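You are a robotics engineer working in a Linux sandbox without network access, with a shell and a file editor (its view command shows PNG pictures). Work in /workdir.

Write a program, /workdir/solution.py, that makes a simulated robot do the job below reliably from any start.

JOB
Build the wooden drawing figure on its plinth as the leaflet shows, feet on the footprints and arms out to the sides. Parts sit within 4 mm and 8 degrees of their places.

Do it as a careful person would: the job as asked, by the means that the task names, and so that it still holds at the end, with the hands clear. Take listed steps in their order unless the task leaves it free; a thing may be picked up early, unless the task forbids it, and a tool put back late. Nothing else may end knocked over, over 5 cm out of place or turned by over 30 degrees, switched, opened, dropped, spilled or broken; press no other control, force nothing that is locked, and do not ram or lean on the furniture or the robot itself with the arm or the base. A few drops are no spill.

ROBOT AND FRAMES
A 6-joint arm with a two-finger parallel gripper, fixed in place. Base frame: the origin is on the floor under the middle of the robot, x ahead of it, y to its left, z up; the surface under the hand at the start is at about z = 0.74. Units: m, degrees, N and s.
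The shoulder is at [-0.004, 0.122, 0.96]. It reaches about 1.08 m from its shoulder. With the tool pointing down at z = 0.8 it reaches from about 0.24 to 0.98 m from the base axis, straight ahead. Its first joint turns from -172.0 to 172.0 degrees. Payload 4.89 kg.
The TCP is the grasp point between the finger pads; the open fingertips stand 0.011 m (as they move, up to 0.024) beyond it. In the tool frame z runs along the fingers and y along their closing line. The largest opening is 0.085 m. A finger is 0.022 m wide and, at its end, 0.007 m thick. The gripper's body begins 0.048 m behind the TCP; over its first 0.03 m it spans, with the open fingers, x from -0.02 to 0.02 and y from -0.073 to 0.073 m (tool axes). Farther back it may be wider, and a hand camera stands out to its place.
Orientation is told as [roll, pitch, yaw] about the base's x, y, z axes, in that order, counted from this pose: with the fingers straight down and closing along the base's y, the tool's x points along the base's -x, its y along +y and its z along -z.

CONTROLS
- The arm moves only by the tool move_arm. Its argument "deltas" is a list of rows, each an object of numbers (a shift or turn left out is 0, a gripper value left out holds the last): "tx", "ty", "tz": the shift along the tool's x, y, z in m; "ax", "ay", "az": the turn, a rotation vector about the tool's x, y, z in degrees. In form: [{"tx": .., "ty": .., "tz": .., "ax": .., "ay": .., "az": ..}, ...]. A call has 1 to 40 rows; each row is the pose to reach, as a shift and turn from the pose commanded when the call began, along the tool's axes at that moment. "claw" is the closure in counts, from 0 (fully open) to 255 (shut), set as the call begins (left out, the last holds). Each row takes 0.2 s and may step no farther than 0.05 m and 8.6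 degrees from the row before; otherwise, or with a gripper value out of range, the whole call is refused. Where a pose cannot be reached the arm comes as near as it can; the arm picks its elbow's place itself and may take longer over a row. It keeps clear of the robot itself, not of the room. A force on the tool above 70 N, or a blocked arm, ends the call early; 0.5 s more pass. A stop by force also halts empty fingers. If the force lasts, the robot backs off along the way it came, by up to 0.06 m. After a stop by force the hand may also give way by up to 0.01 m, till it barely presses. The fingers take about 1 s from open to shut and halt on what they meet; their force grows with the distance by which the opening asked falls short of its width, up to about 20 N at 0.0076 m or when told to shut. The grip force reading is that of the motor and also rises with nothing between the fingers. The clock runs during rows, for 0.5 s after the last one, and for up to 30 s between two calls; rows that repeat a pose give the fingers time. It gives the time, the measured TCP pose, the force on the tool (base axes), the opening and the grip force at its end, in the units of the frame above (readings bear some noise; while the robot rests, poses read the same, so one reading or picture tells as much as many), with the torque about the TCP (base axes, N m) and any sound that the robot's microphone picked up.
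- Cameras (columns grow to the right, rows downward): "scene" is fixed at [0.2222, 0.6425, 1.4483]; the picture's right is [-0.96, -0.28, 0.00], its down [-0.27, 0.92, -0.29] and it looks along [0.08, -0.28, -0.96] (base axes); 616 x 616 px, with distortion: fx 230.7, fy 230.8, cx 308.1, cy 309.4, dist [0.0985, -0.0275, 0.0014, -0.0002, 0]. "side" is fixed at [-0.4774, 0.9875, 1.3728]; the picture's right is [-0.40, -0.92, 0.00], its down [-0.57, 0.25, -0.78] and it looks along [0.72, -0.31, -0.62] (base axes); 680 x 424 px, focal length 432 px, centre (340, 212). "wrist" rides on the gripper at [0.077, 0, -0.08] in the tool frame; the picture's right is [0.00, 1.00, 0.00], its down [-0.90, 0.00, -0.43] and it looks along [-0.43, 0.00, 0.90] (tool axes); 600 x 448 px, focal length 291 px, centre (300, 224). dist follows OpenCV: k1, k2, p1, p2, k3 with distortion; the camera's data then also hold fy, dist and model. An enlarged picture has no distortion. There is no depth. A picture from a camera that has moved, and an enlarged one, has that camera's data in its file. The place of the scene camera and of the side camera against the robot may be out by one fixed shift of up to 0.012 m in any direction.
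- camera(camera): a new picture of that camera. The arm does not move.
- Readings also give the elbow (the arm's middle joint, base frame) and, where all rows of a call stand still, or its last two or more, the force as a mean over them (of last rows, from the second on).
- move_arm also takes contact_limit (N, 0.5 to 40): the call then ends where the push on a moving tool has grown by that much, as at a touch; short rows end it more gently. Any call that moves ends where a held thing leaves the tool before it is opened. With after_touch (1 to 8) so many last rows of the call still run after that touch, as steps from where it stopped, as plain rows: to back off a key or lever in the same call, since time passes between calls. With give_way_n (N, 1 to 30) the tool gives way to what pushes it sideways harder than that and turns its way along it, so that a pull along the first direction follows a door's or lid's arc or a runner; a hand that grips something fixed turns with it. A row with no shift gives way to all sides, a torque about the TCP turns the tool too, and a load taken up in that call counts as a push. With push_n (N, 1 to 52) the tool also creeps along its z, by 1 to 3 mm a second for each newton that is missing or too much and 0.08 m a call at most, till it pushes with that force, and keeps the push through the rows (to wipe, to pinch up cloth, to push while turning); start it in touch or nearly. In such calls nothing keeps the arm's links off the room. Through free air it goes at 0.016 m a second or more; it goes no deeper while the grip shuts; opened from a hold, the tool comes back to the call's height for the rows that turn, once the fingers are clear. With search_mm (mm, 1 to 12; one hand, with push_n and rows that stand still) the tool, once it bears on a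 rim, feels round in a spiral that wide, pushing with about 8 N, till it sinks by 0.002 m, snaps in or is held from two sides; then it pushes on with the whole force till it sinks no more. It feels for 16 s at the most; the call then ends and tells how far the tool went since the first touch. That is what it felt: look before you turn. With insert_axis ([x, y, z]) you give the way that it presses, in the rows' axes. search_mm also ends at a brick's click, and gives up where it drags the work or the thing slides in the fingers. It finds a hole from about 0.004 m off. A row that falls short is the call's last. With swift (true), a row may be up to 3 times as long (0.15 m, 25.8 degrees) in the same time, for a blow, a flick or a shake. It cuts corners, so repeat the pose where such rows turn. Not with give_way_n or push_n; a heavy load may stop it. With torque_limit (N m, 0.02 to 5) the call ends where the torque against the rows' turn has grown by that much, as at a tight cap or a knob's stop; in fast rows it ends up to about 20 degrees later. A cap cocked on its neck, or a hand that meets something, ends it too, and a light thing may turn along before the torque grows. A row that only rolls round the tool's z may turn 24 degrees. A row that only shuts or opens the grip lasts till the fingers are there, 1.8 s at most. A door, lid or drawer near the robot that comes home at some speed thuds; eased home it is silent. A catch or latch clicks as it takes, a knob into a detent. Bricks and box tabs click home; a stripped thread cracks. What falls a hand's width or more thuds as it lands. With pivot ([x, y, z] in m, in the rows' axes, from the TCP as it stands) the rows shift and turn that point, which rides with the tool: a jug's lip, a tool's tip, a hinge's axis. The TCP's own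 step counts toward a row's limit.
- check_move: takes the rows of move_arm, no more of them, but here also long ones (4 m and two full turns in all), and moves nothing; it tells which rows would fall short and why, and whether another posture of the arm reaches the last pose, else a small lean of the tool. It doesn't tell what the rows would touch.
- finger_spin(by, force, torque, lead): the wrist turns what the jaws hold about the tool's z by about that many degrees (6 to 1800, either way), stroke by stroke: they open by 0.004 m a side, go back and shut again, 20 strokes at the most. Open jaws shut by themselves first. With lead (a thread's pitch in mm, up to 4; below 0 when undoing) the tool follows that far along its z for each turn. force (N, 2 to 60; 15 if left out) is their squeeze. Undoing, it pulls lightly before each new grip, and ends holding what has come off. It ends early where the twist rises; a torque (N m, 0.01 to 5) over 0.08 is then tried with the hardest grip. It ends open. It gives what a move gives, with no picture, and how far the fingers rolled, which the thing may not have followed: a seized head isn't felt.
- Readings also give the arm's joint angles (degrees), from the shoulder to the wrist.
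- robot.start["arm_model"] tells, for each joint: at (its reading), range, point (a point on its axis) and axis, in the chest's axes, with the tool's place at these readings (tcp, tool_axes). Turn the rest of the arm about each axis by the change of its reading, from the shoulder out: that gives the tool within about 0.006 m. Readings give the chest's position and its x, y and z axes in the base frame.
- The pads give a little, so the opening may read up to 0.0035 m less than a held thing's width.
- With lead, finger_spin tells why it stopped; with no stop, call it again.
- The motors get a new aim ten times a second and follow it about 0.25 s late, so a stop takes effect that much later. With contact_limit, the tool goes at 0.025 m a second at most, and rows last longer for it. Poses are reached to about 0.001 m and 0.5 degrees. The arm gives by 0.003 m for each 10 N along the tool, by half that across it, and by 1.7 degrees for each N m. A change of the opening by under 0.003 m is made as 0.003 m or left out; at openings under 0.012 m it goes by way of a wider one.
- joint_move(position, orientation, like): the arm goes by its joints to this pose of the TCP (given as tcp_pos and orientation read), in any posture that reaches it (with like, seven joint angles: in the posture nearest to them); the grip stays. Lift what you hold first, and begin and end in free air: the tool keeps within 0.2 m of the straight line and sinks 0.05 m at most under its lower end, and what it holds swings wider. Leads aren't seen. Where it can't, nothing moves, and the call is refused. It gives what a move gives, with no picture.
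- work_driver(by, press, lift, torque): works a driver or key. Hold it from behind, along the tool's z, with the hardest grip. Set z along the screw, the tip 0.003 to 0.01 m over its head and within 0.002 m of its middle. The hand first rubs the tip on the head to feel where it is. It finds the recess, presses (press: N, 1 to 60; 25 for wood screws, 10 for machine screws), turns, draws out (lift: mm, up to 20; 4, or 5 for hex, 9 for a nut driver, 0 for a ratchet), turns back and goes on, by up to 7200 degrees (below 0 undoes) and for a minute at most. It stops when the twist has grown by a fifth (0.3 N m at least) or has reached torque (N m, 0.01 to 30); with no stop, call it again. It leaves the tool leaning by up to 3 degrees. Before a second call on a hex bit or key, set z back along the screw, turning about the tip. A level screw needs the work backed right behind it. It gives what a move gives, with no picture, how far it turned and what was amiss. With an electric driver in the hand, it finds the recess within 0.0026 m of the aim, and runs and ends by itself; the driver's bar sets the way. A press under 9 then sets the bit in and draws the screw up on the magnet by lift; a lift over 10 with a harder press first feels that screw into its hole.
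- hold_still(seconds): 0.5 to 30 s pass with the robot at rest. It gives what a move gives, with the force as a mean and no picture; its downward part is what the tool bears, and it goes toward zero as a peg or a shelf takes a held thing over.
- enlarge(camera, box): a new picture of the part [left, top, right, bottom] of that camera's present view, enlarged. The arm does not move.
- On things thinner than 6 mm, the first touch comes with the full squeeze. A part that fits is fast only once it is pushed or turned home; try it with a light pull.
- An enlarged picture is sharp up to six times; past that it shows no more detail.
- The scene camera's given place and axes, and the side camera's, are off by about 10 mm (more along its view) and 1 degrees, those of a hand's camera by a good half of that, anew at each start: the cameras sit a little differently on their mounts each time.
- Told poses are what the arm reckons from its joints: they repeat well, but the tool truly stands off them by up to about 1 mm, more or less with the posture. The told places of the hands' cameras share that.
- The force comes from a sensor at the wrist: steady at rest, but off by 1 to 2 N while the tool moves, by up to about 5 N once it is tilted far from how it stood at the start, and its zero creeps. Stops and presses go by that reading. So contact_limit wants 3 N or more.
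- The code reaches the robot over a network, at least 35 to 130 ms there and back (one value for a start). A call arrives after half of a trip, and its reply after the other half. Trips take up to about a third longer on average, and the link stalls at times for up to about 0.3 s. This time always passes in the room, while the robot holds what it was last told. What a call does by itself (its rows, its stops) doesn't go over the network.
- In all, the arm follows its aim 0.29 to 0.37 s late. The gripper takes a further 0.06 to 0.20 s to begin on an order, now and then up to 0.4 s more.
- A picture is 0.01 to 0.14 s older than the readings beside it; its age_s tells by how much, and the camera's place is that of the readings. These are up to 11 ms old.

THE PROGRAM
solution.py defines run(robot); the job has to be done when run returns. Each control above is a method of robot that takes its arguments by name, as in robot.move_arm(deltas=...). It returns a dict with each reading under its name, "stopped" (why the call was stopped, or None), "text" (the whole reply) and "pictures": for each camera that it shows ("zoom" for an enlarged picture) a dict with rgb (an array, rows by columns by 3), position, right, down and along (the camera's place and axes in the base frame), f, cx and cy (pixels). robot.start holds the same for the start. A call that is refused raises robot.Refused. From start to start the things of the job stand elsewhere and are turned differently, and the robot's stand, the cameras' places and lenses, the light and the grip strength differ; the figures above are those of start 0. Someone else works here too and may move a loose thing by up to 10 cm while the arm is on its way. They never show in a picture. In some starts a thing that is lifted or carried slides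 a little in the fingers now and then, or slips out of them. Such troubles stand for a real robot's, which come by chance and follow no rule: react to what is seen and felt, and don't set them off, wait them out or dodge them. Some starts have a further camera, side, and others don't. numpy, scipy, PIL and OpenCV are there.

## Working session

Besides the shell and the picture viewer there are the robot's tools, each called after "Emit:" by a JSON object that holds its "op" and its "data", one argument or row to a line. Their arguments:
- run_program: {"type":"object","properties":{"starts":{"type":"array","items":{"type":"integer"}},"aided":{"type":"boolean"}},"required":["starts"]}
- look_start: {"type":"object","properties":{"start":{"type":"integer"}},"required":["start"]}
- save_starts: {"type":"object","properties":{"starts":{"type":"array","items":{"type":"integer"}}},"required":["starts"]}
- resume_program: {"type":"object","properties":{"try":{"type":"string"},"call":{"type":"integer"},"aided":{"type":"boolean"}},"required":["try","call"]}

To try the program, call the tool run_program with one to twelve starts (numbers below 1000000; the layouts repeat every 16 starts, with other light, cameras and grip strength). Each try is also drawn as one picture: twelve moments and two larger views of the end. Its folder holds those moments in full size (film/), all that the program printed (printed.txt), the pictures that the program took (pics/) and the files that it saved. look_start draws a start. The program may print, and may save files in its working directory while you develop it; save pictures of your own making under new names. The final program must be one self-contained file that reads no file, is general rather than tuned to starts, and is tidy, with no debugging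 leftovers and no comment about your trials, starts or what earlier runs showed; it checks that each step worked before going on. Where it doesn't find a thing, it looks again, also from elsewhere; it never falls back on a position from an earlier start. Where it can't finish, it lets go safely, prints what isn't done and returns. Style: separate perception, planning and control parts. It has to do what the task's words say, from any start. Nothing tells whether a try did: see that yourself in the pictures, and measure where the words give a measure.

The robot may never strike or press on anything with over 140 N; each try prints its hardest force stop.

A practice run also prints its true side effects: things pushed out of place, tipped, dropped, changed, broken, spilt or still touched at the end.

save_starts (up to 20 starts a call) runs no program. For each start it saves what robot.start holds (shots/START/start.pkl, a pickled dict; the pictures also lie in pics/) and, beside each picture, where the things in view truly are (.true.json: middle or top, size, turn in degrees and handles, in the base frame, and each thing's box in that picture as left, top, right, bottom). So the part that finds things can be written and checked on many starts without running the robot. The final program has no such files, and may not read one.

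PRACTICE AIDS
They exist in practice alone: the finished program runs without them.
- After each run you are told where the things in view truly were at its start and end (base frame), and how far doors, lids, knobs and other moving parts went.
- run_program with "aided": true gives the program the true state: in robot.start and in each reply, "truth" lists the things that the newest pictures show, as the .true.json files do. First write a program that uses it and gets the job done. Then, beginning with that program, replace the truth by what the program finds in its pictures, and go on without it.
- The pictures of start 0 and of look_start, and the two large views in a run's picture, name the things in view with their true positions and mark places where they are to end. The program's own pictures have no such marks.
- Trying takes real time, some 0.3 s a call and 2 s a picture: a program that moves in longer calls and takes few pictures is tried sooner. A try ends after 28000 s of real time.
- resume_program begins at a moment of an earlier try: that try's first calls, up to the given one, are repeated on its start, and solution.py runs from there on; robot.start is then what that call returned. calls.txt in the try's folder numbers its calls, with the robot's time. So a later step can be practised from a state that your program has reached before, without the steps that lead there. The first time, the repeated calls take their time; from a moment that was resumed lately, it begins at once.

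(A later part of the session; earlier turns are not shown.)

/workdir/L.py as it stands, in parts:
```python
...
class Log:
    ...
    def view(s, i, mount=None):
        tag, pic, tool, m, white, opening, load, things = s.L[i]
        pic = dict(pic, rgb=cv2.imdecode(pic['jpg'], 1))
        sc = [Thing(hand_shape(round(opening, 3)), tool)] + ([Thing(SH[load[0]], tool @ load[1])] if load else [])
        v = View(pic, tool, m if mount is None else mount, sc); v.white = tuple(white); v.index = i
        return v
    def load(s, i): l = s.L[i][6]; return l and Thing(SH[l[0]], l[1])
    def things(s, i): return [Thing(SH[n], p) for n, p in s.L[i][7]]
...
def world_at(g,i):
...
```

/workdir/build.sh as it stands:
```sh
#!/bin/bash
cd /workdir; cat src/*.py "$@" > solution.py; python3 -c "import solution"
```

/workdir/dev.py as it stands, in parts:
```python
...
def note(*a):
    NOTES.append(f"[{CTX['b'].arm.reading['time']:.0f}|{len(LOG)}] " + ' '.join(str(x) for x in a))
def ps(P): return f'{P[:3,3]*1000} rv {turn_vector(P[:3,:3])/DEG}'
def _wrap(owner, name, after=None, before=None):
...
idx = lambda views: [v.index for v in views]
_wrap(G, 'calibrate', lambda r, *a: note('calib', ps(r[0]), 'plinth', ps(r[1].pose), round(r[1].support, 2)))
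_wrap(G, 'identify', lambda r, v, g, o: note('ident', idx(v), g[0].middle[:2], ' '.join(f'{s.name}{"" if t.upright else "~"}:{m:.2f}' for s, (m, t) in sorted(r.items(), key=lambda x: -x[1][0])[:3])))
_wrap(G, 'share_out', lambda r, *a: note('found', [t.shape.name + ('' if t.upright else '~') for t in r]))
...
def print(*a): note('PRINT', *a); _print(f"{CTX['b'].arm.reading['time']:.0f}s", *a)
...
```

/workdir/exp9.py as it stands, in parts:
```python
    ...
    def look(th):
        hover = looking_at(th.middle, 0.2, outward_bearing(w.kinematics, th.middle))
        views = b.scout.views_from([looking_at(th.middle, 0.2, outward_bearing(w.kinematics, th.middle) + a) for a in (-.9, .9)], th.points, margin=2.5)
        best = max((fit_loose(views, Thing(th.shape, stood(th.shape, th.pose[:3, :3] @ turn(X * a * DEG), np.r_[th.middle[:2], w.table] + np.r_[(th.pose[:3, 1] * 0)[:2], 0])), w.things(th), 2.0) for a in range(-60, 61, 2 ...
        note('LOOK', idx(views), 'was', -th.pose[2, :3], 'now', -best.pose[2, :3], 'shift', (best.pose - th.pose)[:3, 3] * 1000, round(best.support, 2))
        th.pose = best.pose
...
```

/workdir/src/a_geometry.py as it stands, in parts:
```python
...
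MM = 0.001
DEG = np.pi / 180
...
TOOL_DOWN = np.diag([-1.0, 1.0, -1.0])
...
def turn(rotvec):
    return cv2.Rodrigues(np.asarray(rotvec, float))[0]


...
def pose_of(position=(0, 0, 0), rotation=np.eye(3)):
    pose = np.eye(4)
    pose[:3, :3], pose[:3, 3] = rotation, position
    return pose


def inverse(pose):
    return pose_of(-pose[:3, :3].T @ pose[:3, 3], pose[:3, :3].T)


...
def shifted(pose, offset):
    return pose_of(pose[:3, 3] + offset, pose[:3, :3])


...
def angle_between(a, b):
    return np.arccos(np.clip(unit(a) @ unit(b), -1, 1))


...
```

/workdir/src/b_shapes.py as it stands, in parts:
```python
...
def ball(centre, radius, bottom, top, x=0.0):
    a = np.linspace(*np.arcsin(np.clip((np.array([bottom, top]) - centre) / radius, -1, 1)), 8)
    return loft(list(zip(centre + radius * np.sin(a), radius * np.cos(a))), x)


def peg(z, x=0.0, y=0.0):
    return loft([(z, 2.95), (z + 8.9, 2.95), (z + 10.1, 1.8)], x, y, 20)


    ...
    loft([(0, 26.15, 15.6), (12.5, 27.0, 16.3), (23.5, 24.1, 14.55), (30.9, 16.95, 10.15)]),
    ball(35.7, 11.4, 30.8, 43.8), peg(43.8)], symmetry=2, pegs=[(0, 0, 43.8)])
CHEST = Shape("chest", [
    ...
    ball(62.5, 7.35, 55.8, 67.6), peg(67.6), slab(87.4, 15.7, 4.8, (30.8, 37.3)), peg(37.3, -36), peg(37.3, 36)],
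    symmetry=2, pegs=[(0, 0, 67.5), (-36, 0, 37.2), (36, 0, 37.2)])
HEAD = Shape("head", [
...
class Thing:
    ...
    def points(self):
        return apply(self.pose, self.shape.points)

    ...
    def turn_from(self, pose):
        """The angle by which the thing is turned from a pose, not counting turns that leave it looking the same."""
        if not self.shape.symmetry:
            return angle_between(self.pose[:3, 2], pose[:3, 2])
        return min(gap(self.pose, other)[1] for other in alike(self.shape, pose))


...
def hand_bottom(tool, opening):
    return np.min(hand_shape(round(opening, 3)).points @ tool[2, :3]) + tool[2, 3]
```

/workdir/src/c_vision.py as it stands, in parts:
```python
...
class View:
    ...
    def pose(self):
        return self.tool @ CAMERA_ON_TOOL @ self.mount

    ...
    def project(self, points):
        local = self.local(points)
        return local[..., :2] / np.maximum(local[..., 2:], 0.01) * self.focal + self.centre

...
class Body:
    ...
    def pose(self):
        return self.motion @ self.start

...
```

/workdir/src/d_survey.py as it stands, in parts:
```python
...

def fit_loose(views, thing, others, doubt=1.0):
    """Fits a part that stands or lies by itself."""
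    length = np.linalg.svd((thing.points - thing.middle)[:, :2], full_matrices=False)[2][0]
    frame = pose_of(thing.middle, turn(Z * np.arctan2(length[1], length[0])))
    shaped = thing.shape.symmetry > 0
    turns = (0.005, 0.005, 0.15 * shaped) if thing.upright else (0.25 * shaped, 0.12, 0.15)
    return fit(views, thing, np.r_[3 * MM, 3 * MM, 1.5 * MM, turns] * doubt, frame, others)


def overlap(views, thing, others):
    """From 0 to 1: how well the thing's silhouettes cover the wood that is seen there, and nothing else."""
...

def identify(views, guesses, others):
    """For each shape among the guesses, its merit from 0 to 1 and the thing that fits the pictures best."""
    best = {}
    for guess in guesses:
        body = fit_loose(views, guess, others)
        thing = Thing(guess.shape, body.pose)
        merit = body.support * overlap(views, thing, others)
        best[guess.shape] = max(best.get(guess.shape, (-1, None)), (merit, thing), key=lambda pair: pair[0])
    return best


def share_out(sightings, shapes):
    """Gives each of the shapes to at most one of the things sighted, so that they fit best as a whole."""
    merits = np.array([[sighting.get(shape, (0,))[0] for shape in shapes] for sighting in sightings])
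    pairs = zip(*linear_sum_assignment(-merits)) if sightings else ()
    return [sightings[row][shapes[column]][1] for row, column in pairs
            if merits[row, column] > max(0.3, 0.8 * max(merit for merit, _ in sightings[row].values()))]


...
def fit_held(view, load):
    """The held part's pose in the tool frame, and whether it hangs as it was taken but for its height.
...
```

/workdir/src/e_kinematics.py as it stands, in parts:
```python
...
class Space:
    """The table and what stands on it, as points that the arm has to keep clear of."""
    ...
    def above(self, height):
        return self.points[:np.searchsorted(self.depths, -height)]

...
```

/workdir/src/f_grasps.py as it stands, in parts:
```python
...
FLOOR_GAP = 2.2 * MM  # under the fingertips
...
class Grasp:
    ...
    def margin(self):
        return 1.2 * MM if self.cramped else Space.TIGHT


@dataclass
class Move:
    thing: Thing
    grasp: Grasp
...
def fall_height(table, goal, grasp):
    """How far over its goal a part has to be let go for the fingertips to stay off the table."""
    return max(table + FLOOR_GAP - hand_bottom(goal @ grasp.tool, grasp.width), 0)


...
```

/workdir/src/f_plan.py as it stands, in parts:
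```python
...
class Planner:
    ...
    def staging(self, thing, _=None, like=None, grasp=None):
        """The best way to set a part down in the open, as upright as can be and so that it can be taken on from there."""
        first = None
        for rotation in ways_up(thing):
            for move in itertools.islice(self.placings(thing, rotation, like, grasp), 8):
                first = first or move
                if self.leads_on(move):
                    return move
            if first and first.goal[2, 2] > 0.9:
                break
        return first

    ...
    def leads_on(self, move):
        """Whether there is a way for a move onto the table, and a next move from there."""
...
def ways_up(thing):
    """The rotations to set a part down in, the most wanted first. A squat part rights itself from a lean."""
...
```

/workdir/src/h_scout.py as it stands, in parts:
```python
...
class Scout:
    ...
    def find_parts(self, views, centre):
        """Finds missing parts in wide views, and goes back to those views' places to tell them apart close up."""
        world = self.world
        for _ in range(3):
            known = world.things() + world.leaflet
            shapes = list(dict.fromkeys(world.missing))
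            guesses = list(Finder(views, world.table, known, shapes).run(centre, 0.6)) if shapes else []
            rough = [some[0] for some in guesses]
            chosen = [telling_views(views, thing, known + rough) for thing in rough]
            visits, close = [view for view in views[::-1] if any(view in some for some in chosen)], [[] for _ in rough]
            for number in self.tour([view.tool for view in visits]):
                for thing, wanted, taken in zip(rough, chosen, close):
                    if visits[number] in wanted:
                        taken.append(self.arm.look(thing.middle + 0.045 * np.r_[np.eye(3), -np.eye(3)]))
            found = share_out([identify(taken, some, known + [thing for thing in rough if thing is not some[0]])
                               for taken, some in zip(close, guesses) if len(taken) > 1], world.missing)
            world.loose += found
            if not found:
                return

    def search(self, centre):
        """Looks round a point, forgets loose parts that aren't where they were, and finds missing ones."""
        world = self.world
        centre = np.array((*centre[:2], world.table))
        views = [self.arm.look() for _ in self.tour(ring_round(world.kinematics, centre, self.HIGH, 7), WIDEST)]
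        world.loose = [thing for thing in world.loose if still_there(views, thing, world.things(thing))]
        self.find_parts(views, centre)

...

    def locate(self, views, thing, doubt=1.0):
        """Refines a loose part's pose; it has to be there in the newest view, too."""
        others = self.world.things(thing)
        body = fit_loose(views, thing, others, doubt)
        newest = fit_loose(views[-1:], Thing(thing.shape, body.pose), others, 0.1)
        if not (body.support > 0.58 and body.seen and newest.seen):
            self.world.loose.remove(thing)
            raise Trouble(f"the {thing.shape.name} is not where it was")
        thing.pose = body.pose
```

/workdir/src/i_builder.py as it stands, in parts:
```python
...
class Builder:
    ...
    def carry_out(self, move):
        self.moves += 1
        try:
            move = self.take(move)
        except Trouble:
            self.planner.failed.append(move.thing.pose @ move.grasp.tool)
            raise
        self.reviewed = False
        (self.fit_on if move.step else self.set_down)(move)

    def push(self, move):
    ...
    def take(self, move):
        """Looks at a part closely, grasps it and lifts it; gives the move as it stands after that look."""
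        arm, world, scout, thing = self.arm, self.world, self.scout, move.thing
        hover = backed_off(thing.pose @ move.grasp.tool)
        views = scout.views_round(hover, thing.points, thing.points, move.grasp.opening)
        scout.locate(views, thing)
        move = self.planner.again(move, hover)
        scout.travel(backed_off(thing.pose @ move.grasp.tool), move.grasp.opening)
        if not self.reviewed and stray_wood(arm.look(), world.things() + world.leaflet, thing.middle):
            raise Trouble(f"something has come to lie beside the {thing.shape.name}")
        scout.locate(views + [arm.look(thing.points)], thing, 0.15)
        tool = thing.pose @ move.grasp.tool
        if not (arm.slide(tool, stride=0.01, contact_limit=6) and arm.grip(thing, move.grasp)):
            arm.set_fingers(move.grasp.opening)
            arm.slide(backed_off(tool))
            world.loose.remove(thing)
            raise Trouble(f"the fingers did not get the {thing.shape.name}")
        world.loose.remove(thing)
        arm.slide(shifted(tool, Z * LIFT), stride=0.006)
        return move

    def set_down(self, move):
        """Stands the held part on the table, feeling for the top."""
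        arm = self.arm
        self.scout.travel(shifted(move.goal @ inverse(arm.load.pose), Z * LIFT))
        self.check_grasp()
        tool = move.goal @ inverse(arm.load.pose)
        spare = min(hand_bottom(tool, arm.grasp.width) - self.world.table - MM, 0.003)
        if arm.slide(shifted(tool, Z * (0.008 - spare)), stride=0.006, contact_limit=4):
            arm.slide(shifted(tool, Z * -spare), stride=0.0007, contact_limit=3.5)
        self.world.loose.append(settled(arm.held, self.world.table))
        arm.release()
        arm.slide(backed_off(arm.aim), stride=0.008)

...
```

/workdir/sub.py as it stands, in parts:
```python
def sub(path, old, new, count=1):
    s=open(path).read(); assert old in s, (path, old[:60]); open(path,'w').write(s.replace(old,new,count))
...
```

View /workdir/v/a.png

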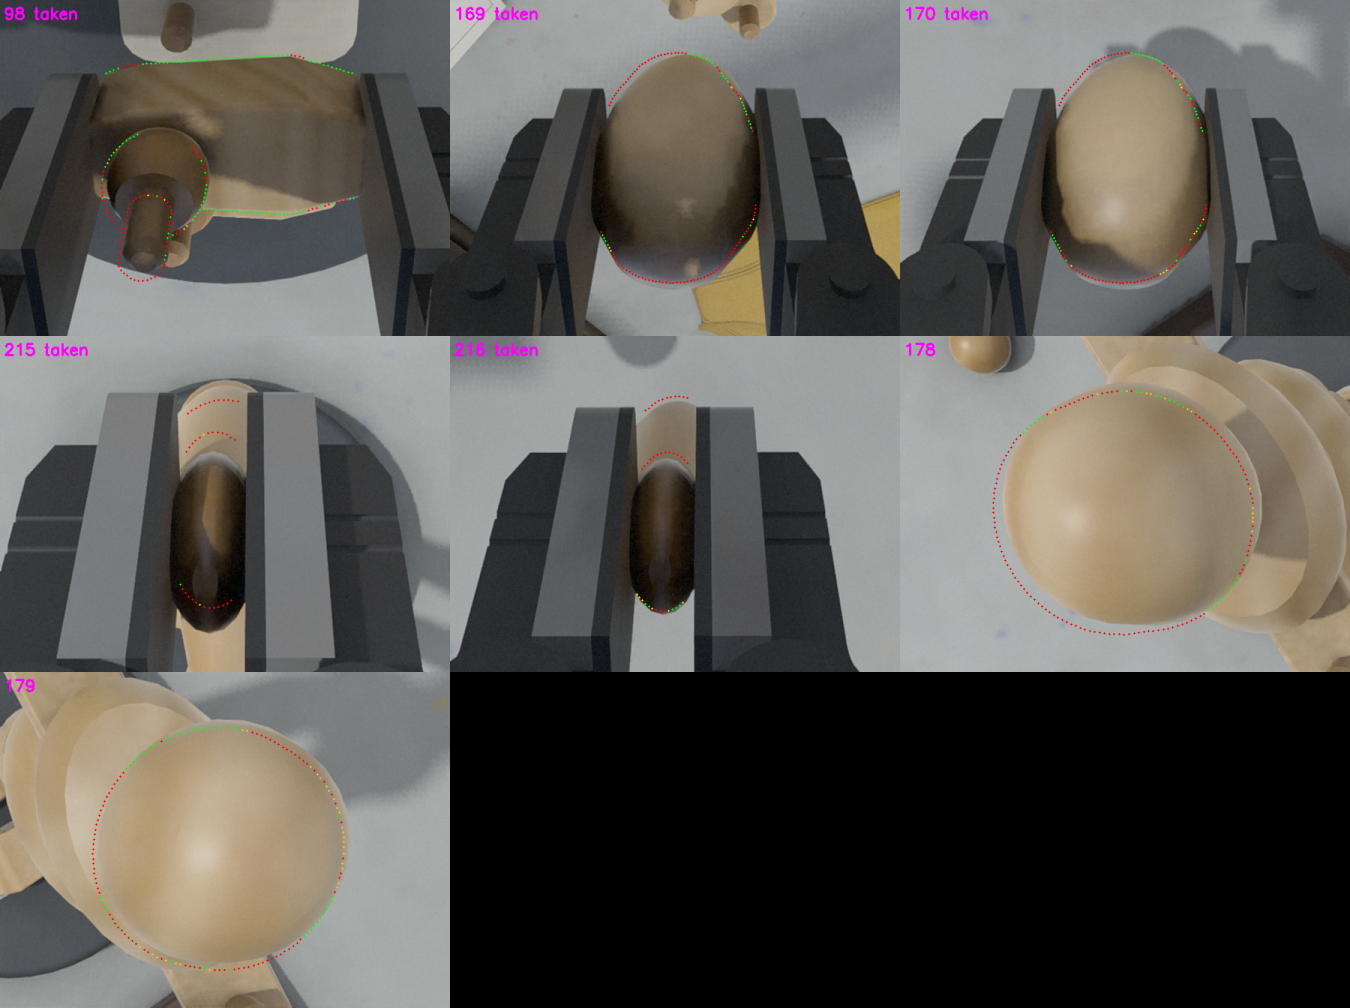

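```bash
cd /workdir && grep -h "fig \[.*head state" runs/02[12]*/notes.txt | grep -v "state \[0. 0. 0.\]" | cut -c1-170; python3 - <<'E'
import glob,re,numpy as np,collections
D=collections.defaultdict(list)
for f in glob.glob('/workdir/runs/02[12]*/notes.txt'):
    for l in open(f):
        m=re.search(r'fig \[([\d, ]+)\] (.*) state \[(.*?)\] off \[(.*?)\] rv \[(.*?)\] ([\d.]+) (\d+)',l)
        if m and float(m[6])>.5: D[m[2].replace('right ','').replace('left ',''),len(m[1].split(','))].append([float(m[3].split()[2]),float(m[4].split()[2]),float(m[6])])
for k,v in sorted(D.items()): print(k,len(v),np.mean(v,0).round(2),np.std(v,0).round(2))
E
```

```text
[661|184]   fig [182, 183] head state [ 0.05  0.09 -0.61] off [ 0.2   1.21 -0.68] rv [-0.4   0.    0.07] 0.93 224
[803|211]   fig [209, 210] head state [ 0.02  0.16 -0.02] off [-0.21  1.02 -0.11] rv [-0.56 -0.81  0.06] 0.91 21
[845|220]   fig [218, 219] head state [ 0.32 -0.23 -0.25] off [ 0.07  1.13 -0.58] rv [-0.82  0.2  -0.4 ] 0.94 77
[855|223]   fig [220, 221, 222] head state [-0.04 -0.03 -1.  ] off [-0.37  1.04 -1.02] rv [-0.3   0.02 -0.03] 0.81 312
[862|198]   fig [196, 197] head state [ 0.2  -0.29 -0.7 ] off [ 0.33  0.66 -1.24] rv [-0.14 -0.2  -0.03] 0.95 225
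[989|221]   fig [219, 220] head state [ 0.2  -0.33 -0.09] off [-1.96  0.41  0.1 ] rv [ 0.29 -1.67 -0.09] 0.89 39
[1047|233]   fig [230, 231, 232] head state [-0.   -0.12 -1.08] off [-0.26  0.26 -1.79] rv [ 0.12  0.17 -0.59] 0.85 333
[1058|236]   fig [233, 234, 235] head state [-0.06 -0.21 -0.92] off [-0.24  0.42 -2.24] rv [-0.17  0.22 -0.56] 0.84 336
[1132|253]   fig [251, 252] head state [-0.47  0.23 -0.37] off [-0.61  0.96 -1.36] rv [0.07 0.03 0.85] 0.66 114
[1369|288]   fig [286, 287] head state [ 0.33 -0.17 -0.4 ] off [-0.55  0.49 -1.77] rv [ 0.28  0.22 -0.05] 0.95 90
[1380|291]   fig [288, 289, 290] head state [ 0.05 -0.14 -1.04] off [-0.3   0.19 -1.72] rv [ 0.31  0.07 -0.53] 0.85 333
[543|147]   fig [145, 146] head state [-0.03  0.29 -0.38] off [-0.76  1.17 -0.74] rv [ 0.14  0.36 -0.07] 0.89 225
[685|174]   fig [172, 173] head state [-0.36  0.23 -0.16] off [ 0.17  0.98 -0.56] rv [ 0.24 -0.39 -0.25] 0.81 55
[870|207]   fig [205, 206] head state [ 0.35 -0.29 -0.41] off [-0.05  1.05 -1.36] rv [-0.1  -0.24 -0.68] 0.74 92
[881|210]   fig [207, 208, 209] head state [-0.06 -0.1  -0.98] off [ 0.32  0.42 -0.96] rv [-0.03  0.5  -0.15] 0.77 333
[501|142]   fig [140, 141] head state [-0.08  0.04 -0.47] off [ 0.57  0.6  -0.44] rv [ 0.23  0.13 -0.15] 0.99 226
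[544|151]   fig [148, 149, 150] head state [-0.06 -0.01 -1.05] off [ 0.51  0.95 -1.19] rv [ 0.64  0.09 -0.14] 0.85 334
[557|154]   fig [151, 152, 153] head state [-0.   -0.05 -1.07] off [ 0.55  0.67 -1.  ] rv [ 0.59  0.12 -0.08] 0.88 337
[632|169]   fig [167, 168] head state [ 0.18  0.44 -0.1 ] off [ 0.8   0.89 -0.19] rv [ 0.04 -0.12  0.13] 1.0 58
[646|172]   fig [170, 171] head state [-0.45  0.36 -0.04] off [-2.44  0.41  1.  ] rv [ 0.12 -3.14 -0.25] 0.9 100
[801|191]   fig [189, 190] head state [ 0.06 -0.16 -0.37] off [ 0.07  0.87 -0.75] rv [-0.14  1.03  0.07] 0.88 141
[876|203]   fig [200, 201, 202] head state [-0.24 -0.02 -0.89] off [ 0.25  1.02 -1.46] rv [ 0.33  0.51 -0.15] 0.85 336
[888|206]   fig [203, 204, 205] head state [-0.23 -0.05 -0.84] off [ 0.38  1.01 -1.38] rv [ 0.3   0.37 -0.06] 0.84 337
[971|224]   fig [221, 222, 223] head state [ 0.01  0.04 -0.87] off [ 0.21  0.97 -1.23] rv [ 0.88  0.16 -0.12] 0.81 336
[982|227]   fig [224, 225, 226] head state [ 0.04  0.09 -1.08] off [ 0.39  0.96 -1.08] rv [ 0.71  0.06 -0.02] 0.83 337
[1112|251]   fig [248, 249, 250] head state [-0.04 -0.08 -0.81] off [ 0.39  1.31 -1.82] rv [ 0.87  0.05 -0.11] 0.81 336
[1123|254]   fig [251, 252, 253] head state [ 0.01  0.02 -0.96] off [ 0.42  1.14 -1.4 ] rv [ 0.81  0.03 -0.02] 0.8 337
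[1305|285]   fig [283, 284] head state [-0.31  0.45  0.03] off [0.14 0.95 0.94] rv [ 0.39 -1.06 -0.02] 0.79 122
[1366|294]   fig [291, 292, 293] head state [-0.01 -0.06 -0.88] off [ 0.21  1.11 -1.33] rv [ 0.75  0.04 -0.15] 0.86 337
[1377|297]   fig [294, 295, 296] head state [-0.02  0.05 -0.84] off [ 0.31  1.2  -1.34] rv [ 1.14  0.18 -0.23] 0.76 337
[1573|350]   fig [347, 348, 349] head state [-0.05 -0.03 -0.8 ] off [ 0.26  1.2  -1.43] rv [ 0.99  0.13 -0.17] 0.82 337
[1584|353]   fig [350, 351, 352] head state [-0.02  0.02 -0.83] off [ 0.26  1.23 -1.73] rv [ 0.95  0.05 -0.2 ] 0.85 336
[1776|406]   fig [403, 404, 405] head state [-0.11 -0.03 -0.79] off [ 0.21  1.32 -1.64] rv [ 0.94  0.18 -0.23] 0.84 336
[1787|409]   fig [406, 407, 408] head state [-0.1   0.07 -0.78] off [ 0.22  1.35 -1.46] rv [ 1.47  0.37 -0.2 ] 0.81 335
[511|148]   fig [146, 147] head state [-0.32  0.45 -0.24] off [-0.7  -0.37 -0.49] rv [-0.39 -0.38  0.13] 0.83 223
[642|171]   fig [168, 169, 170] head state [-0.3   0.08 -0.77] off [-0.5  -0.12 -1.6 ] rv [-0.04 -1.24 -0.92] 0.65 332
[654|174]   fig [171, 172, 173] head state [-0.3   0.34 -0.97] off [-0.46  0.12 -1.65] rv [-0.42 -1.03 -0.58] 0.84 333
[870|217]   fig [215, 216] head state [-0.09  0.31 -0.15] off [-0.27  0.38 -0.6 ] rv [-0.33 -0.74 -0.43] 0.86 81
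[914|226]   fig [224, 225] head state [-0.04 -0.31 -0.23] off [ 0.2  -0.05 -0.16] rv [ 0.35 -0.    0.09] 0.87 77
[924|229]   fig [226, 227, 228] head state [-0.21  0.05 -0.81] off [-0.07 -0.2  -1.61] rv [ 0.09 -0.79 -1.44] 0.77 331
[656|180]   fig [178, 179] head state [ 0.   -0.04 -0.58] off [ 0.08  0.52 -1.34] rv [0.71 0.5  0.02] 0.61 224
[512|150]   fig [148, 149] head state [ 0.25 -0.05 -0.38] off [ 0.29  1.1  -1.1 ] rv [-0.34 -0.07 -0.04] 0.94 222
[657|177]   fig [175, 176] head state [-0.16  0.48 -0.15] off [-1.5   1.46  0.3 ] rv [-0.79 -0.78 -0.01] 0.81 77
[702|186]   fig [184, 185] head state [ 0.25 -0.19 -0.3 ] off [-0.15  0.69 -0.69] rv [-0.29 -0.58  0.15] 0.93 82
[713|189]   fig [186, 187, 188] head state [-0.06  0.12 -0.99] off [-0.31  0.42 -1.03] rv [-0.04 -0.27 -0.76] 0.86 329
[723|185]   fig [182, 183, 184] head state [-0.01  0.07 -0.83] off [-0.11  0.55 -0.92] rv [-0.   -0.22 -0.15] 0.81 335
[780|197]   fig [195, 196] head state [-0.05  0.44 -0.09] off [-0.26  0.86 -0.02] rv [-0.48 -0.16  0.05] 0.99 52
[794|200]   fig [198, 199] head state [ 0.2   0.2  -0.12] off [-1.06  0.65  0.58] rv [-0.55 -2.42  0.13] 0.72 97
[843|209]   fig [207, 208] head state [ 0.53 -0.27 -0.5 ] off [ 0.19  0.59 -0.52] rv [-0.18  0.14  0.39] 0.87 132
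[1002|235]   fig [233, 234] head state [ 0.08 -0.26 -0.18] off [-0.29  0.47 -0.36] rv [-0.18  0.73  0.35] 0.86 58
[1013|238]   fig [235, 236, 237] head state [-0.13 -0.15 -0.73] off [-0.49  0.13 -0.7 ] rv [0.4  0.31 0.08] 0.74 333
('chest', 2) 88 [-0.82 -0.01  0.83] [0.51 0.52 0.07]
('chest', 3) 25 [-1.33 -0.48  0.84] [0.48 0.37 0.05]
('foot', 2) 33 [1.07 1.07 0.9 ] [0.34 0.34 0.04]
('foot', 3) 3 [0.8  0.8  0.86] [0.01 0.01 0.06]
('forearm', 2) 16 [-0.11 -6.52  0.8 ] [0.11 0.86 0.09]
('forearm', 3) 18 [-0.19 -6.16  0.77] [0.1  0.5  0.05]
('head', 2) 31 [-0.23 -0.41  0.86] [0.2  0.68 0.11]
('head', 3) 25 [-0.9  -1.39  0.82] [0.11 0.35 0.05]
('pelvis', 2) 16 [-0.08  0.79  0.86] [0.33 0.32 0.04]
('plinth', 2) 19 [0.07 0.   0.88] [0.21 0.   0.06]
('shin', 2) 32 [-0.29  0.78  0.97] [0.3  0.27 0.03]
('shin', 3) 1 [-0.69  0.12  0.73] [0. 0. 0.]
('thigh', 2) 32 [0.16 0.99 0.93] [0.42 0.32 0.05]
('thigh', 3) 2 [-0.49  0.46  0.88] [0.1  0.1  0.05]
('upper arm', 2) 61 [ 0.01 -0.16  0.83] [0.12 0.72 0.09]
('upper arm', 3) 42 [-0.11 -0.67  0.71] [0.12 0.52 0.06]
```

```bash
cd /workdir && cat sub.py && cp -r src old/v22 && python3 - <<'E'
from sub import *
sub('b_shapes',"ball(35.7, 11.4, 30.8, 43.8), peg(43.8)], symmetry=2, pegs=[(0, 0, 43.8)])","ball(35.7, 11.4, 30.8, 43.8), peg(43.8)], symmetry=2, pegs=[(0, 0, 43.2)])")
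sub('b_shapes',"pegs=[(0, 0, 67.5), (-36","pegs=[(0, 0, 66.7), (-36")
sub('d_survey','''def fit_loose(views, thing, others, doubt=1.0):
    """Fits a part that stands or lies by itself."""
    length = np.linalg.svd((thing.points - thing.middle)[:, :2], full_matrices=False)[2][0]
    frame = pose_of(thing.middle, turn(Z * np.arctan2(length[1], length[0])))
''','''def lengthwise(thing):
    """The rotation about the vertical that takes x along a thing's length, as seen from above."""
    length = np.linalg.svd((thing.points - thing.middle)[:, :2], full_matrices=False)[2][0]
    return turn(Z * np.arctan2(length[1], length[0]))


def rests_like(thing, table):
    """All the ways that a part could rest on the patch that the thing covers."""
    def patch(other):
        local = other.points @ lengthwise(thing)
        return lengthwise(thing) @ (*(local.min(0) + local.max(0))[:2] / 2, max(local[:, 2].min(), table))

    for rest, half in itertools.product(thing.shape.rests, (0, np.pi)):
        rotation = lengthwise(thing) @ turn(Z * half) @ lengthwise(Thing(thing.shape, rest)).T
        other = Thing(thing.shape, pose_of(Z * table, rotation) @ rest)
        yield Thing(thing.shape, shifted(other.pose, patch(thing) - patch(other)))


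def fit_loose(views, thing, others, doubt=1.0):
    """Fits a part that stands or lies by itself."""
    frame = pose_of(thing.middle, lengthwise(thing))
''')
sub('d_survey','def identify(views, guesses, others):','def identify(views, guesses, others, table):')
sub('d_survey','''        merit = body.support * overlap(views, thing, others)
''','''        sunk = max(table - 2 * MM - thing.points[:, 2].min(), 0)
        merit = body.support * overlap(views, thing, others) * np.exp(-(sunk / (4 * MM)) ** 2)
''')
E
cat > e6.py <<'E'
from L import *
import re,os
runs=sorted(os.path.dirname(f).split('/')[-1] for f in glob.glob('/workdir/runs/0[12]*/notes.txt') if int(f.split('/')[-2][:3])>=16)
for r in runs[int(sys.argv[1])::2]:
    try: g=Log(r); table=g.misc['table']
    except Exception as e: continue
    for l in open(f'runs/{r}/notes.txt'):
        m=re.search(r'locate \[(\d+), (\d+)\] (.*?) \[',l)
        if not m: continue
        ii=[int(m[1]),int(m[2])]; views=[g.view(i) for i in ii]; T=g.things(ii[0])
        c=[t for t in T if t.shape.name==m[3]]; t=min(c,key=lambda t:sum(np.linalg.norm(v.project(t.middle)-v.size/2) for v in views)); others=[o for o in T if o is not t]
        if t.upright and not t.shape.symmetry and hash(l)%4: continue
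        t0=time.time(); a,ta=identify(views,[t],others,table)[t.shape]
        R=[identify(views,[o],others,table)[t.shape] for o in rests_like(t,table)]
        diff=[x for x in R if x[1].turn_from(ta.pose)>30*DEG]; b,tb=max(diff,key=lambda x:x[0]); same=max([x[0] for x in R if x not in diff]+[0])
        print(r,ii,m[3],t.pose[2,:3].round(1),'%.2f same %.2f other %.2f'%(a,same,b),tb.pose[2,:3].round(1),'%.1fs'%(time.time()-t0),'SWITCH' if b>a else 'close' if b>a-.08 else '',flush=True)
E
cat two.sh; ./two.sh e6.py > o2.txt; wc -l o2.txt; grep -E "SWITCH|close" o2.txt; awk '{print $NF}' o2.txt | sort | uniq -c | sort -k2 | tail -8
```

```text
def sub(path, old, new, count=1):
    s=open(path).read(); assert old in s, (path, old[:60]); open(path,'w').write(s.replace(old,new,count))
def between(path, a, b, new):
    s=open(path).read(); i=s.index(a); j=s.index(b,i) if b else len(s); open(path,'w').write(s[:i]+new+s[j:])
#!/bin/bash
export OMP_NUM_THREADS=1; s=$1; shift
python3 $s 0 "$@" > o1.txt 2>&1 & python3 $s 1 "$@" > o2.txt 2>&1; wait; cat o1.txt o2.txt
5 o2.txt
      1 <module>
      1 a,ta=identify(views,[t],others,table)[t.shape]
      1 given
      1 last):
      1 ~~~~~~~~^^^^^^^^^^^^^^^^^^^^^^^^Traceback (most recent call last):
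  File "<stdin>", line 2, in <module>
  File "/workdir/sub.py", line 2, in sub
    s=open(path).read(); assert old in s, (path, old[:60]); open(path,'w').write(s.replace(old,new,count))
      ~~~~^^^^^^
FileNotFoundError: [Errno 2] No such file or directory: 'b_shapes'
cat: o2.txt: input file is output file
```

```bash
cd /workdir && cat > sub.py <<'E'
import os
def full(p): return p if os.path.exists(p) else f'/workdir/src/{p}.py'
def sub(path, old, new, count=1):
    path=full(path); s=open(path).read(); assert old in s, (path, old[:60]); open(path,'w').write(s.replace(old,new,count))
def between(path, a, b, new):
    path=full(path); s=open(path).read(); i=s.index(a); j=s.index(b,i) if b else len(s); open(path,'w').write(s[:i]+new+s[j:])
E
python3 - <<'E'
from sub import *
sub('b_shapes',"ball(35.7, 11.4, 30.8, 43.8), peg(43.8)], symmetry=2, pegs=[(0, 0, 43.8)])","ball(35.7, 11.4, 30.8, 43.8), peg(43.8)], symmetry=2, pegs=[(0, 0, 43.2)])")
sub('b_shapes',"pegs=[(0, 0, 67.5), (-36","pegs=[(0, 0, 66.7), (-36")
sub('d_survey','''def fit_loose(views, thing, others, doubt=1.0):
    """Fits a part that stands or lies by itself."""
    length = np.linalg.svd((thing.points - thing.middle)[:, :2], full_matrices=False)[2][0]
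    frame = pose_of(thing.middle, turn(Z * np.arctan2(length[1], length[0])))
''','''def lengthwise(thing):
    """The rotation about the vertical that takes x along a thing's length, as seen from above."""
    length = np.linalg.svd((thing.points - thing.middle)[:, :2], full_matrices=False)[2][0]
    return turn(Z * np.arctan2(length[1], length[0]))


def rests_like(thing, table):
    """All the ways that a part could rest on the patch that the thing covers."""
    def patch(other):
        local = other.points @ lengthwise(thing)
        return lengthwise(thing) @ (*(local.min(0) + local.max(0))[:2] / 2, max(local[:, 2].min(), table))

    for rest, half in itertools.product(thing.shape.rests, (0, np.pi)):
        rotation = lengthwise(thing) @ turn(Z * half) @ lengthwise(Thing(thing.shape, rest)).T
        other = Thing(thing.shape, pose_of(Z * table, rotation) @ rest)
        yield Thing(thing.shape, shifted(other.pose, patch(thing) - patch(other)))


def fit_loose(views, thing, others, doubt=1.0):
    """Fits a part that stands or lies by itself."""
    frame = pose_of(thing.middle, lengthwise(thing))
''')
sub('d_survey','def identify(views, guesses, others):','def identify(views, guesses, others, table):')
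sub('d_survey','''        merit = body.support * overlap(views, thing, others)
''','''        sunk = max(table - 2 * MM - thing.points[:, 2].min(), 0)
        merit = body.support * overlap(views, thing, others) * np.exp(-(sunk / (4 * MM)) ** 2)
''')
E
timeout 560 ./two.sh e6.py > o3.txt; cat o1.txt o2.txt > o3.txt; wc -l o3.txt; grep -E "SWITCH|close" o3.txt; grep -v "\[-\?0\. *-\?0\. *1\.\] [01]" o3.txt | head -70
```

```text
280 o3.txt
016_start33 [136, 137] head [0. 0. 1.] 0.82 same 0.84 other 0.80 [-0.  0. -1.] 1.2s close
018_start98 [75, 76] upper arm [-0.1  0.5 -0.8] 0.71 same 0.89 other 0.67 [-0.1  0.9  0.5] 1.5s close
021_start122 [138, 139] head [0. 0. 1.] 0.83 same 0.84 other 0.79 [ 0. -0. -1.] 0.5s close
022_start113 [157, 158] upper arm [-0.   0.5 -0.9] 0.08 same 0.08 other 0.86 [0. 0. 1.] 1.2s SWITCH
022_start113 [162, 163] upper arm [-0.  -1.  -0.2] 0.53 same 0.61 other 0.85 [-0.   0.9 -0.4] 1.2s SWITCH
016_start34 [150, 151] upper arm [0. 0. 1.] 0.21 same 0.21 other 0.17 [0.  0.5 0.9] 1.8s close
019_start100 [262, 263] upper arm [-0. -0.  1.] 0.85 same 0.85 other 0.81 [ 0.   0.1 -1. ] 1.1s close
021_start124 [244, 245] forearm [ 0. -0.  1.] 0.03 same 0.03 other 0.37 [-0.9  0.4 -0. ] 1.2s SWITCH
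016_start33 [82, 83] shin [ 0. -0.  1.] 0.80 same 0.80 other 0.05 [-1.   0.1  0.1] 1.0s 
016_start33 [118, 119] pelvis [ 0. -0.  1.] 0.75 same 0.75 other 0.11 [ 0.4 -0.8 -0.3] 0.8s 
016_start33 [154, 155] upper arm [ 0. -0.  1.] 0.82 same 0.83 other 0.61 [-0.   0.6  0.8] 1.5s 
016_start44 [66, 67] foot [ 0. -0.  1.] 0.96 same 0.96 other 0.39 [ 0. -0.  1.] 1.5s 
017_start102 [62, 63] chest [ 0. -0.  1.] 0.76 same 0.76 other 0.07 [-0.1 -1.   0.2] 0.8s 
017_start102 [80, 81] foot [ 0. -0.  1.] 0.91 same 0.91 other 0.37 [-0.2  0.6 -0.8] 1.6s 
017_start102 [99, 100] foot [ 0. -0.  1.] 0.88 same 0.87 other 0.43 [ 0.3  0.5 -0.8] 1.5s 
017_start102 [124, 125] shin [-0.9  0.3  0.1] 0.91 same 0.92 other 0.30 [-1.   0.1 -0.1] 0.5s 
017_start102 [147, 148] thigh [ 0.8 -0.5  0.1] 0.85 same 0.85 other 0.32 [ 0.9 -0.5 -0.1] 1.1s 
017_start102 [166, 167] thigh [ 0.6 -0.8  0.1] 0.85 same 0.86 other 0.32 [ 0.9 -0.5 -0.1] 0.5s 
017_start102 [170, 171] thigh [ 0.6 -0.8  0.1] 0.91 same 0.90 other 0.33 [ 0.9 -0.5 -0. ] 0.5s 
017_start102 [193, 194] chest [ 0. -0.  1.] 0.83 same 0.84 other 0.00 [ 0.5 -0.8  0.1] 0.8s 
017_start102 [221, 222] head [0.8 0.6 0.2] 0.84 same 0.84 other 0.48 [ 0.5  0.8 -0.1] 0.6s 
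017_start97 [147, 148] chest [ 0. -0.  1.] 0.82 same 0.82 other 0.00 [-0.5 -0.8  0.3] 0.9s 
018_start98 [62, 63] upper arm [ 0. -0.  1.] 0.85 same 0.84 other 0.51 [-0.   1.   0.2] 1.5s 
018_start98 [75, 76] upper arm [-0.1  0.5 -0.8] 0.71 same 0.89 other 0.67 [-0.1  0.9  0.5] 1.5s close
019_start96 [97, 98] shin [ 0. -0.  1.] 0.88 same 0.88 other 0.09 [-1.   0.1  0.1] 0.5s 
019_start96 [133, 134] pelvis [ 0. -0.  1.] 0.85 same 0.85 other 0.13 [-0.4 -0.9 -0.1] 0.6s 
019_start99 [99, 100] foot [ 0. -0.  1.] 0.94 same 0.94 other 0.41 [ 0.3  0.4 -0.9] 1.5s 
021_start112 [120, 121] shin [-1.   0.1  0.1] 0.92 same 0.92 other 0.39 [-1.   0.1 -0.1] 0.4s 
021_start112 [125, 126] shin [-1.   0.1  0.1] 0.88 same 0.87 other 0.31 [-1.   0.1 -0.1] 0.4s 
021_start112 [139, 140] thigh [ 0. -0.  1.] 0.93 same 0.93 other 0.11 [ 0.9 -0.5  0.1] 0.5s 
021_start112 [166, 167] chest [ 0. -0.  1.] 0.86 same 0.86 other 0.00 [-0.5 -0.8  0.3] 0.8s 
021_start122 [75, 76] foot [ 0. -0.  1.] 0.91 same 0.90 other 0.50 [ 0.1  0.5 -0.8] 1.5s 
021_start122 [120, 121] pelvis [ 0. -0.  1.] 0.87 same 0.87 other 0.12 [ 0.1 -1.  -0.2] 0.6s 
021_start122 [156, 157] upper arm [ 0. -0.  1.] 0.84 same 0.85 other 0.68 [-0.  -0.5  0.9] 1.2s 
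021_start122 [182, 183] forearm [ 0. -0.  1.] 0.82 same 0.82 other 0.04 [-1.   0.2  0.1] 1.1s 
022_start113 [139, 140] head [ 0. -0.  1.] 0.87 same 0.87 other 0.75 [-0.1 -0.  -1. ] 0.5s 
022_start113 [162, 163] upper arm [-0.  -1.  -0.2] 0.53 same 0.61 other 0.85 [-0.   0.9 -0.4] 1.2s SWITCH
022_start113 [194, 195] upper arm [-0.   1.  -0.2] 0.87 same 0.87 other 0.65 [-0.   1.   0.2] 1.2s 
022_start113 [199, 200] upper arm [ 0. -0.  1.] 0.87 same 0.87 other 0.61 [ 0.   0.6 -0.8] 1.2s 
022_start116 [69, 70] foot [ 0. -0.  1.] 0.92 same 0.92 other 0.37 [-0.2  0.6 -0.8] 1.2s 
022_start116 [132, 133] chest [ 0. -0.  1.] 0.84 same 0.84 other 0.00 [-0.5 -0.8  0.3] 0.7s 
022_start116 [150, 151] upper arm [ 0. -0.  1.] 0.86 same 0.86 other 0.54 [ 0.  -1.   0.3] 1.2s 
022_start116 [159, 160] upper arm [ 0. -0.  1.] 0.89 same 0.89 other 0.55 [ 0.   0.9 -0.4] 1.2s 
016_start34 [201, 202] upper arm [ 0. -0.  1.] 0.91 same 0.91 other 0.67 [-0.   0.5  0.9] 1.3s 
016_start34 [221, 222] upper arm [ 0. -0.  1.] 0.88 same 0.88 other 0.55 [0.  1.  0.2] 1.4s 
016_start34 [291, 292] upper arm [ 0. -0.  1.] 0.79 same 0.79 other 0.59 [0.  0.5 0.8] 1.4s 
016_start34 [301, 302] upper arm [ 0. -0.  1.] 0.85 same 0.86 other 0.63 [0.  0.6 0.8] 1.4s 
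016_start34 [316, 317] upper arm [ 0. -0.  1.] 0.80 same 0.80 other 0.54 [-0.  -0.6  0.8] 1.4s 
016_start34 [341, 342] upper arm [ 0. -0.  1.] 0.87 same 0.87 other 0.55 [ 0.  -1.  -0.1] 1.5s 
016_start47 [119, 120] pelvis [ 0. -0.  1.] 0.87 same 0.87 other 0.11 [ 0.  -1.  -0.2] 0.5s 
016_start47 [128, 129] chest [ 0. -0.  1.] 0.85 same 0.85 other 0.00 [-0.5 -0.9  0.3] 0.8s 
016_start47 [146, 147] upper arm [ 0. -0.  1.] 0.92 same 0.92 other 0.61 [ 0.   0.8 -0.5] 1.3s 
017_start103 [145, 146] thigh [ 1.  -0.3  0.1] 0.79 same 0.79 other 0.33 [ 0.9 -0.5 -0.1] 0.5s 
017_start103 [149, 150] thigh [ 1.  -0.1  0.1] 0.92 same 0.93 other 0.34 [ 0.8 -0.5 -0.1] 0.5s 
017_start103 [190, 191] chest [ 0.2 -1.   0.1] 0.85 same 0.85 other 0.26 [-0.2 -1.   0. ] 0.7s 
017_start103 [257, 258] forearm [ 0.2  1.  -0.1] 0.89 same 0.90 other 0.67 [-0.9  0.5 -0. ] 1.1s 
018_start97 [68, 69] upper arm [-0.1  1.  -0.2] 0.92 same 0.92 other 0.65 [-0.   0.8  0.6] 1.2s 
018_start97 [75, 76] upper arm [-0.   0.9 -0.4] 0.89 same 0.89 other 0.67 [-0.1  0.8  0.5] 1.2s 
018_start97 [89, 90] upper arm [-0.   0.9 -0.4] 0.90 same 0.90 other 0.60 [-0.   0.9  0.5] 1.2s 
019_start100 [70, 71] upper arm [ 0. -0.  1.] 0.86 same 0.86 other 0.63 [ 0.  -0.5  0.9] 1.2s 
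019_start100 [83, 84] foot [ 0. -0.  1.] 0.89 same 0.89 other 0.37 [ 0. -0.  1.] 1.2s 
019_start100 [108, 109] foot [ 0. -0.  1.] 0.90 same 0.90 other 0.39 [-0.2  0.6 -0.7] 1.2s 
019_start100 [153, 154] pelvis [ 0. -0.  1.] 0.77 same 0.77 other 0.14 [ 0.5 -0.8 -0.3] 0.5s 
019_start100 [174, 175] pelvis [ 0.1 -1.  -0.1] 0.64 same 0.65 other 0.10 [ 0. -0.  1.] 0.5s 
019_start100 [204, 205] chest [ 0. -0.  1.] 0.75 same 0.75 other 0.00 [-0.6 -0.8  0.2] 0.7s 
019_start100 [231, 232] head [0.5 0.8 0.1] 0.75 same 0.75 other 0.44 [ 0.5  0.9 -0.1] 0.9s 
019_start100 [244, 245] upper arm [ 0. -0.  1.] 0.80 same 0.80 other 0.52 [ 0.  -1.   0.2] 1.2s 
019_start100 [298, 299] upper arm [-0.  -0.9 -0.3] 0.91 same 0.91 other 0.65 [-0.1 -0.7  0.7] 1.2s 
019_start100 [302, 303] upper arm [-0.  -0.9 -0.3] 0.69 same 0.70 other 0.50 [-0.1  0.9 -0.4] 1.3s 
019_start97 [70, 71] foot [ 0. -0.  1.] 0.90 same 0.90 other 0.45 [ 0.4  0.6 -0.7] 1.2s 
019_start97 [89, 90] pelvis [ 0. -0.  1.] 0.83 same 0.83 other 0.18 [-0.4 -0.9 -0.1] 0.5s 
019_start97 [93, 94] foot [ 1.  -0.1 -0. ] 0.92 same 0.92 other 0.43 [ 1.   0.  -0.1] 1.2s 
019_start97 [161, 162] pelvis [ 0. -0.  1.] 0.83 same 0.82 other 0.12 [ 0.6 -0.8 -0.1] 0.5s 
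021_start118 [80, 81] upper arm [ 0. -0.  1.] 0.92 same 0.92 other 0.59 [0.  1.  0.1] 1.2s 
021_start118 [84, 85] chest [-0.2 -1.   0. ] 0.77 same 0.77 other 0.14 [ 0.2 -0.9  0.3] 0.7s 
021_start118 [119, 120] shin [-1.   0.1  0.1] 0.95 same 0.94 other 0.28 [-1.   0.1 -0.1] 0.4s 
021_start118 [142, 143] thigh [ 0.9 -0.5  0.1] 0.84 same 0.84 other 0.30 [ 0.8 -0.5 -0.1] 0.5s 
021_start118 [147, 148] thigh [ 0.9 -0.5  0.1] 0.91 same 0.91 other 0.32 [ 0.8 -0.5 -0.1] 0.5s 
```

```bash
cd /workdir && python3 - <<'E'
from sub import *
sub('h_scout','''            found = share_out([identify(taken, some, known + [thing for thing in rough if thing is not some[0]])
                               for taken, some in zip(close, guesses) if len(taken) > 1], world.missing)
''','''            sightings = [identify(taken, some, known + [thing for thing in rough if thing is not some[0]], world.table)
                         for taken, some in zip(close, guesses) if len(taken) > 1]
            found = share_out(sightings, world.missing)
''')
sub('h_scout','''    def locate(self, views''','''    def rests_otherwise(self, views, thing):
        """Tells whether close views show a loose part resting another way than was thought, and notes how."""
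        others, table = self.world.things(thing), self.world.table
        (merit, _), (best, other) = (identify(views, guesses, others, table)[thing.shape]
                                     for guesses in ([thing], rests_like(thing, table)))
        if best < max(merit + 0.06, 0.6):
            return False
        before, thing.pose = thing.pose, other.pose
        return thing.turn_from(before) > 20 * DEG

    def locate(self, views''')
sub('i_builder','''        self.reviewed = False
        (self.fit_on if move.step else self.set_down)(move)
''','''        if move:
            self.reviewed = False
            (self.fit_on if move.step else self.set_down)(move)
''')
sub('i_builder','''        """Looks at a part closely, grasps it and lifts it; gives the move as it stands after that look."""
''','''        """Looks at a part closely and lifts it; gives the move as it then stands, or None if a new plan is needed."""
''')
sub('i_builder','''        scout.locate(views, thing)
''','''        if scout.rests_otherwise(views, thing):
            return None
        scout.locate(views, thing)
''')
sub('f_grasps','''        return 1.2 * MM if self.cramped else Space.TIGHT
''','''        return 1.2 * MM if self.cramped else Space.TIGHT

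    def bottom(self, tool):
        """The height of the hand's lowest point, shut on the part or opened."""
        return min(hand_bottom(tool, opening) for opening in (self.width, self.opening))
''')
sub('f_grasps',"return max(table + FLOOR_GAP - hand_bottom(goal @ grasp.tool, grasp.width), 0)","return max(table + FLOOR_GAP - grasp.bottom(goal @ grasp.tool), 0)")
sub('i_builder',"spare = min(hand_bottom(tool, arm.grasp.width) - self.world.table - MM, 0.003)","spare = min(arm.grasp.bottom(tool) - self.world.table - MM, 0.003)")
sub('f_plan','''        first = None
        for rotation in ways_up(thing):
''','''        first, as_held = None, [TOOL_DOWN @ grasp.tool[:3, :3].T] if grasp else []
        for rotation in [*ways_up(thing), *as_held]:
''')
E
sed -i 's/lambda r, v, g, o: note/lambda r, v, g, o, t: isinstance(g, list) and len(g) > 1 and note/' dev.py
cat >> dev.py <<'E'
_wrap(Scout, 'rests_otherwise', lambda r, s, v, t: r and note('OTHERWISE', idx(v), t.shape.name, t.pose[2, :3]))
E
cat > q.py <<'E'
from L import *
g=Log('022_start115'); v=g.view(186); load=g.load(186)
b,firm=fit_held(v,load); w=world_at(g,186); pl=Planner(w)
held=Thing(load.shape,v.tool@b.pose); gr=Grasp(inverse(b.pose),.0161,0)
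m=pl.staging(held,grasp=gr); print(ps(m.goal), angle_between((m.goal@gr.tool)[:3,2],-Z)/DEG, pl.leads_on(m))
E
python3 q.py
```

```text
[-102.32  840.81  745.8 ] rv [  0.   0. -72.] 6.968700151163492 True
```

```bash
cd /workdir && ./build.sh dev.py
```

```text
(no output)
```

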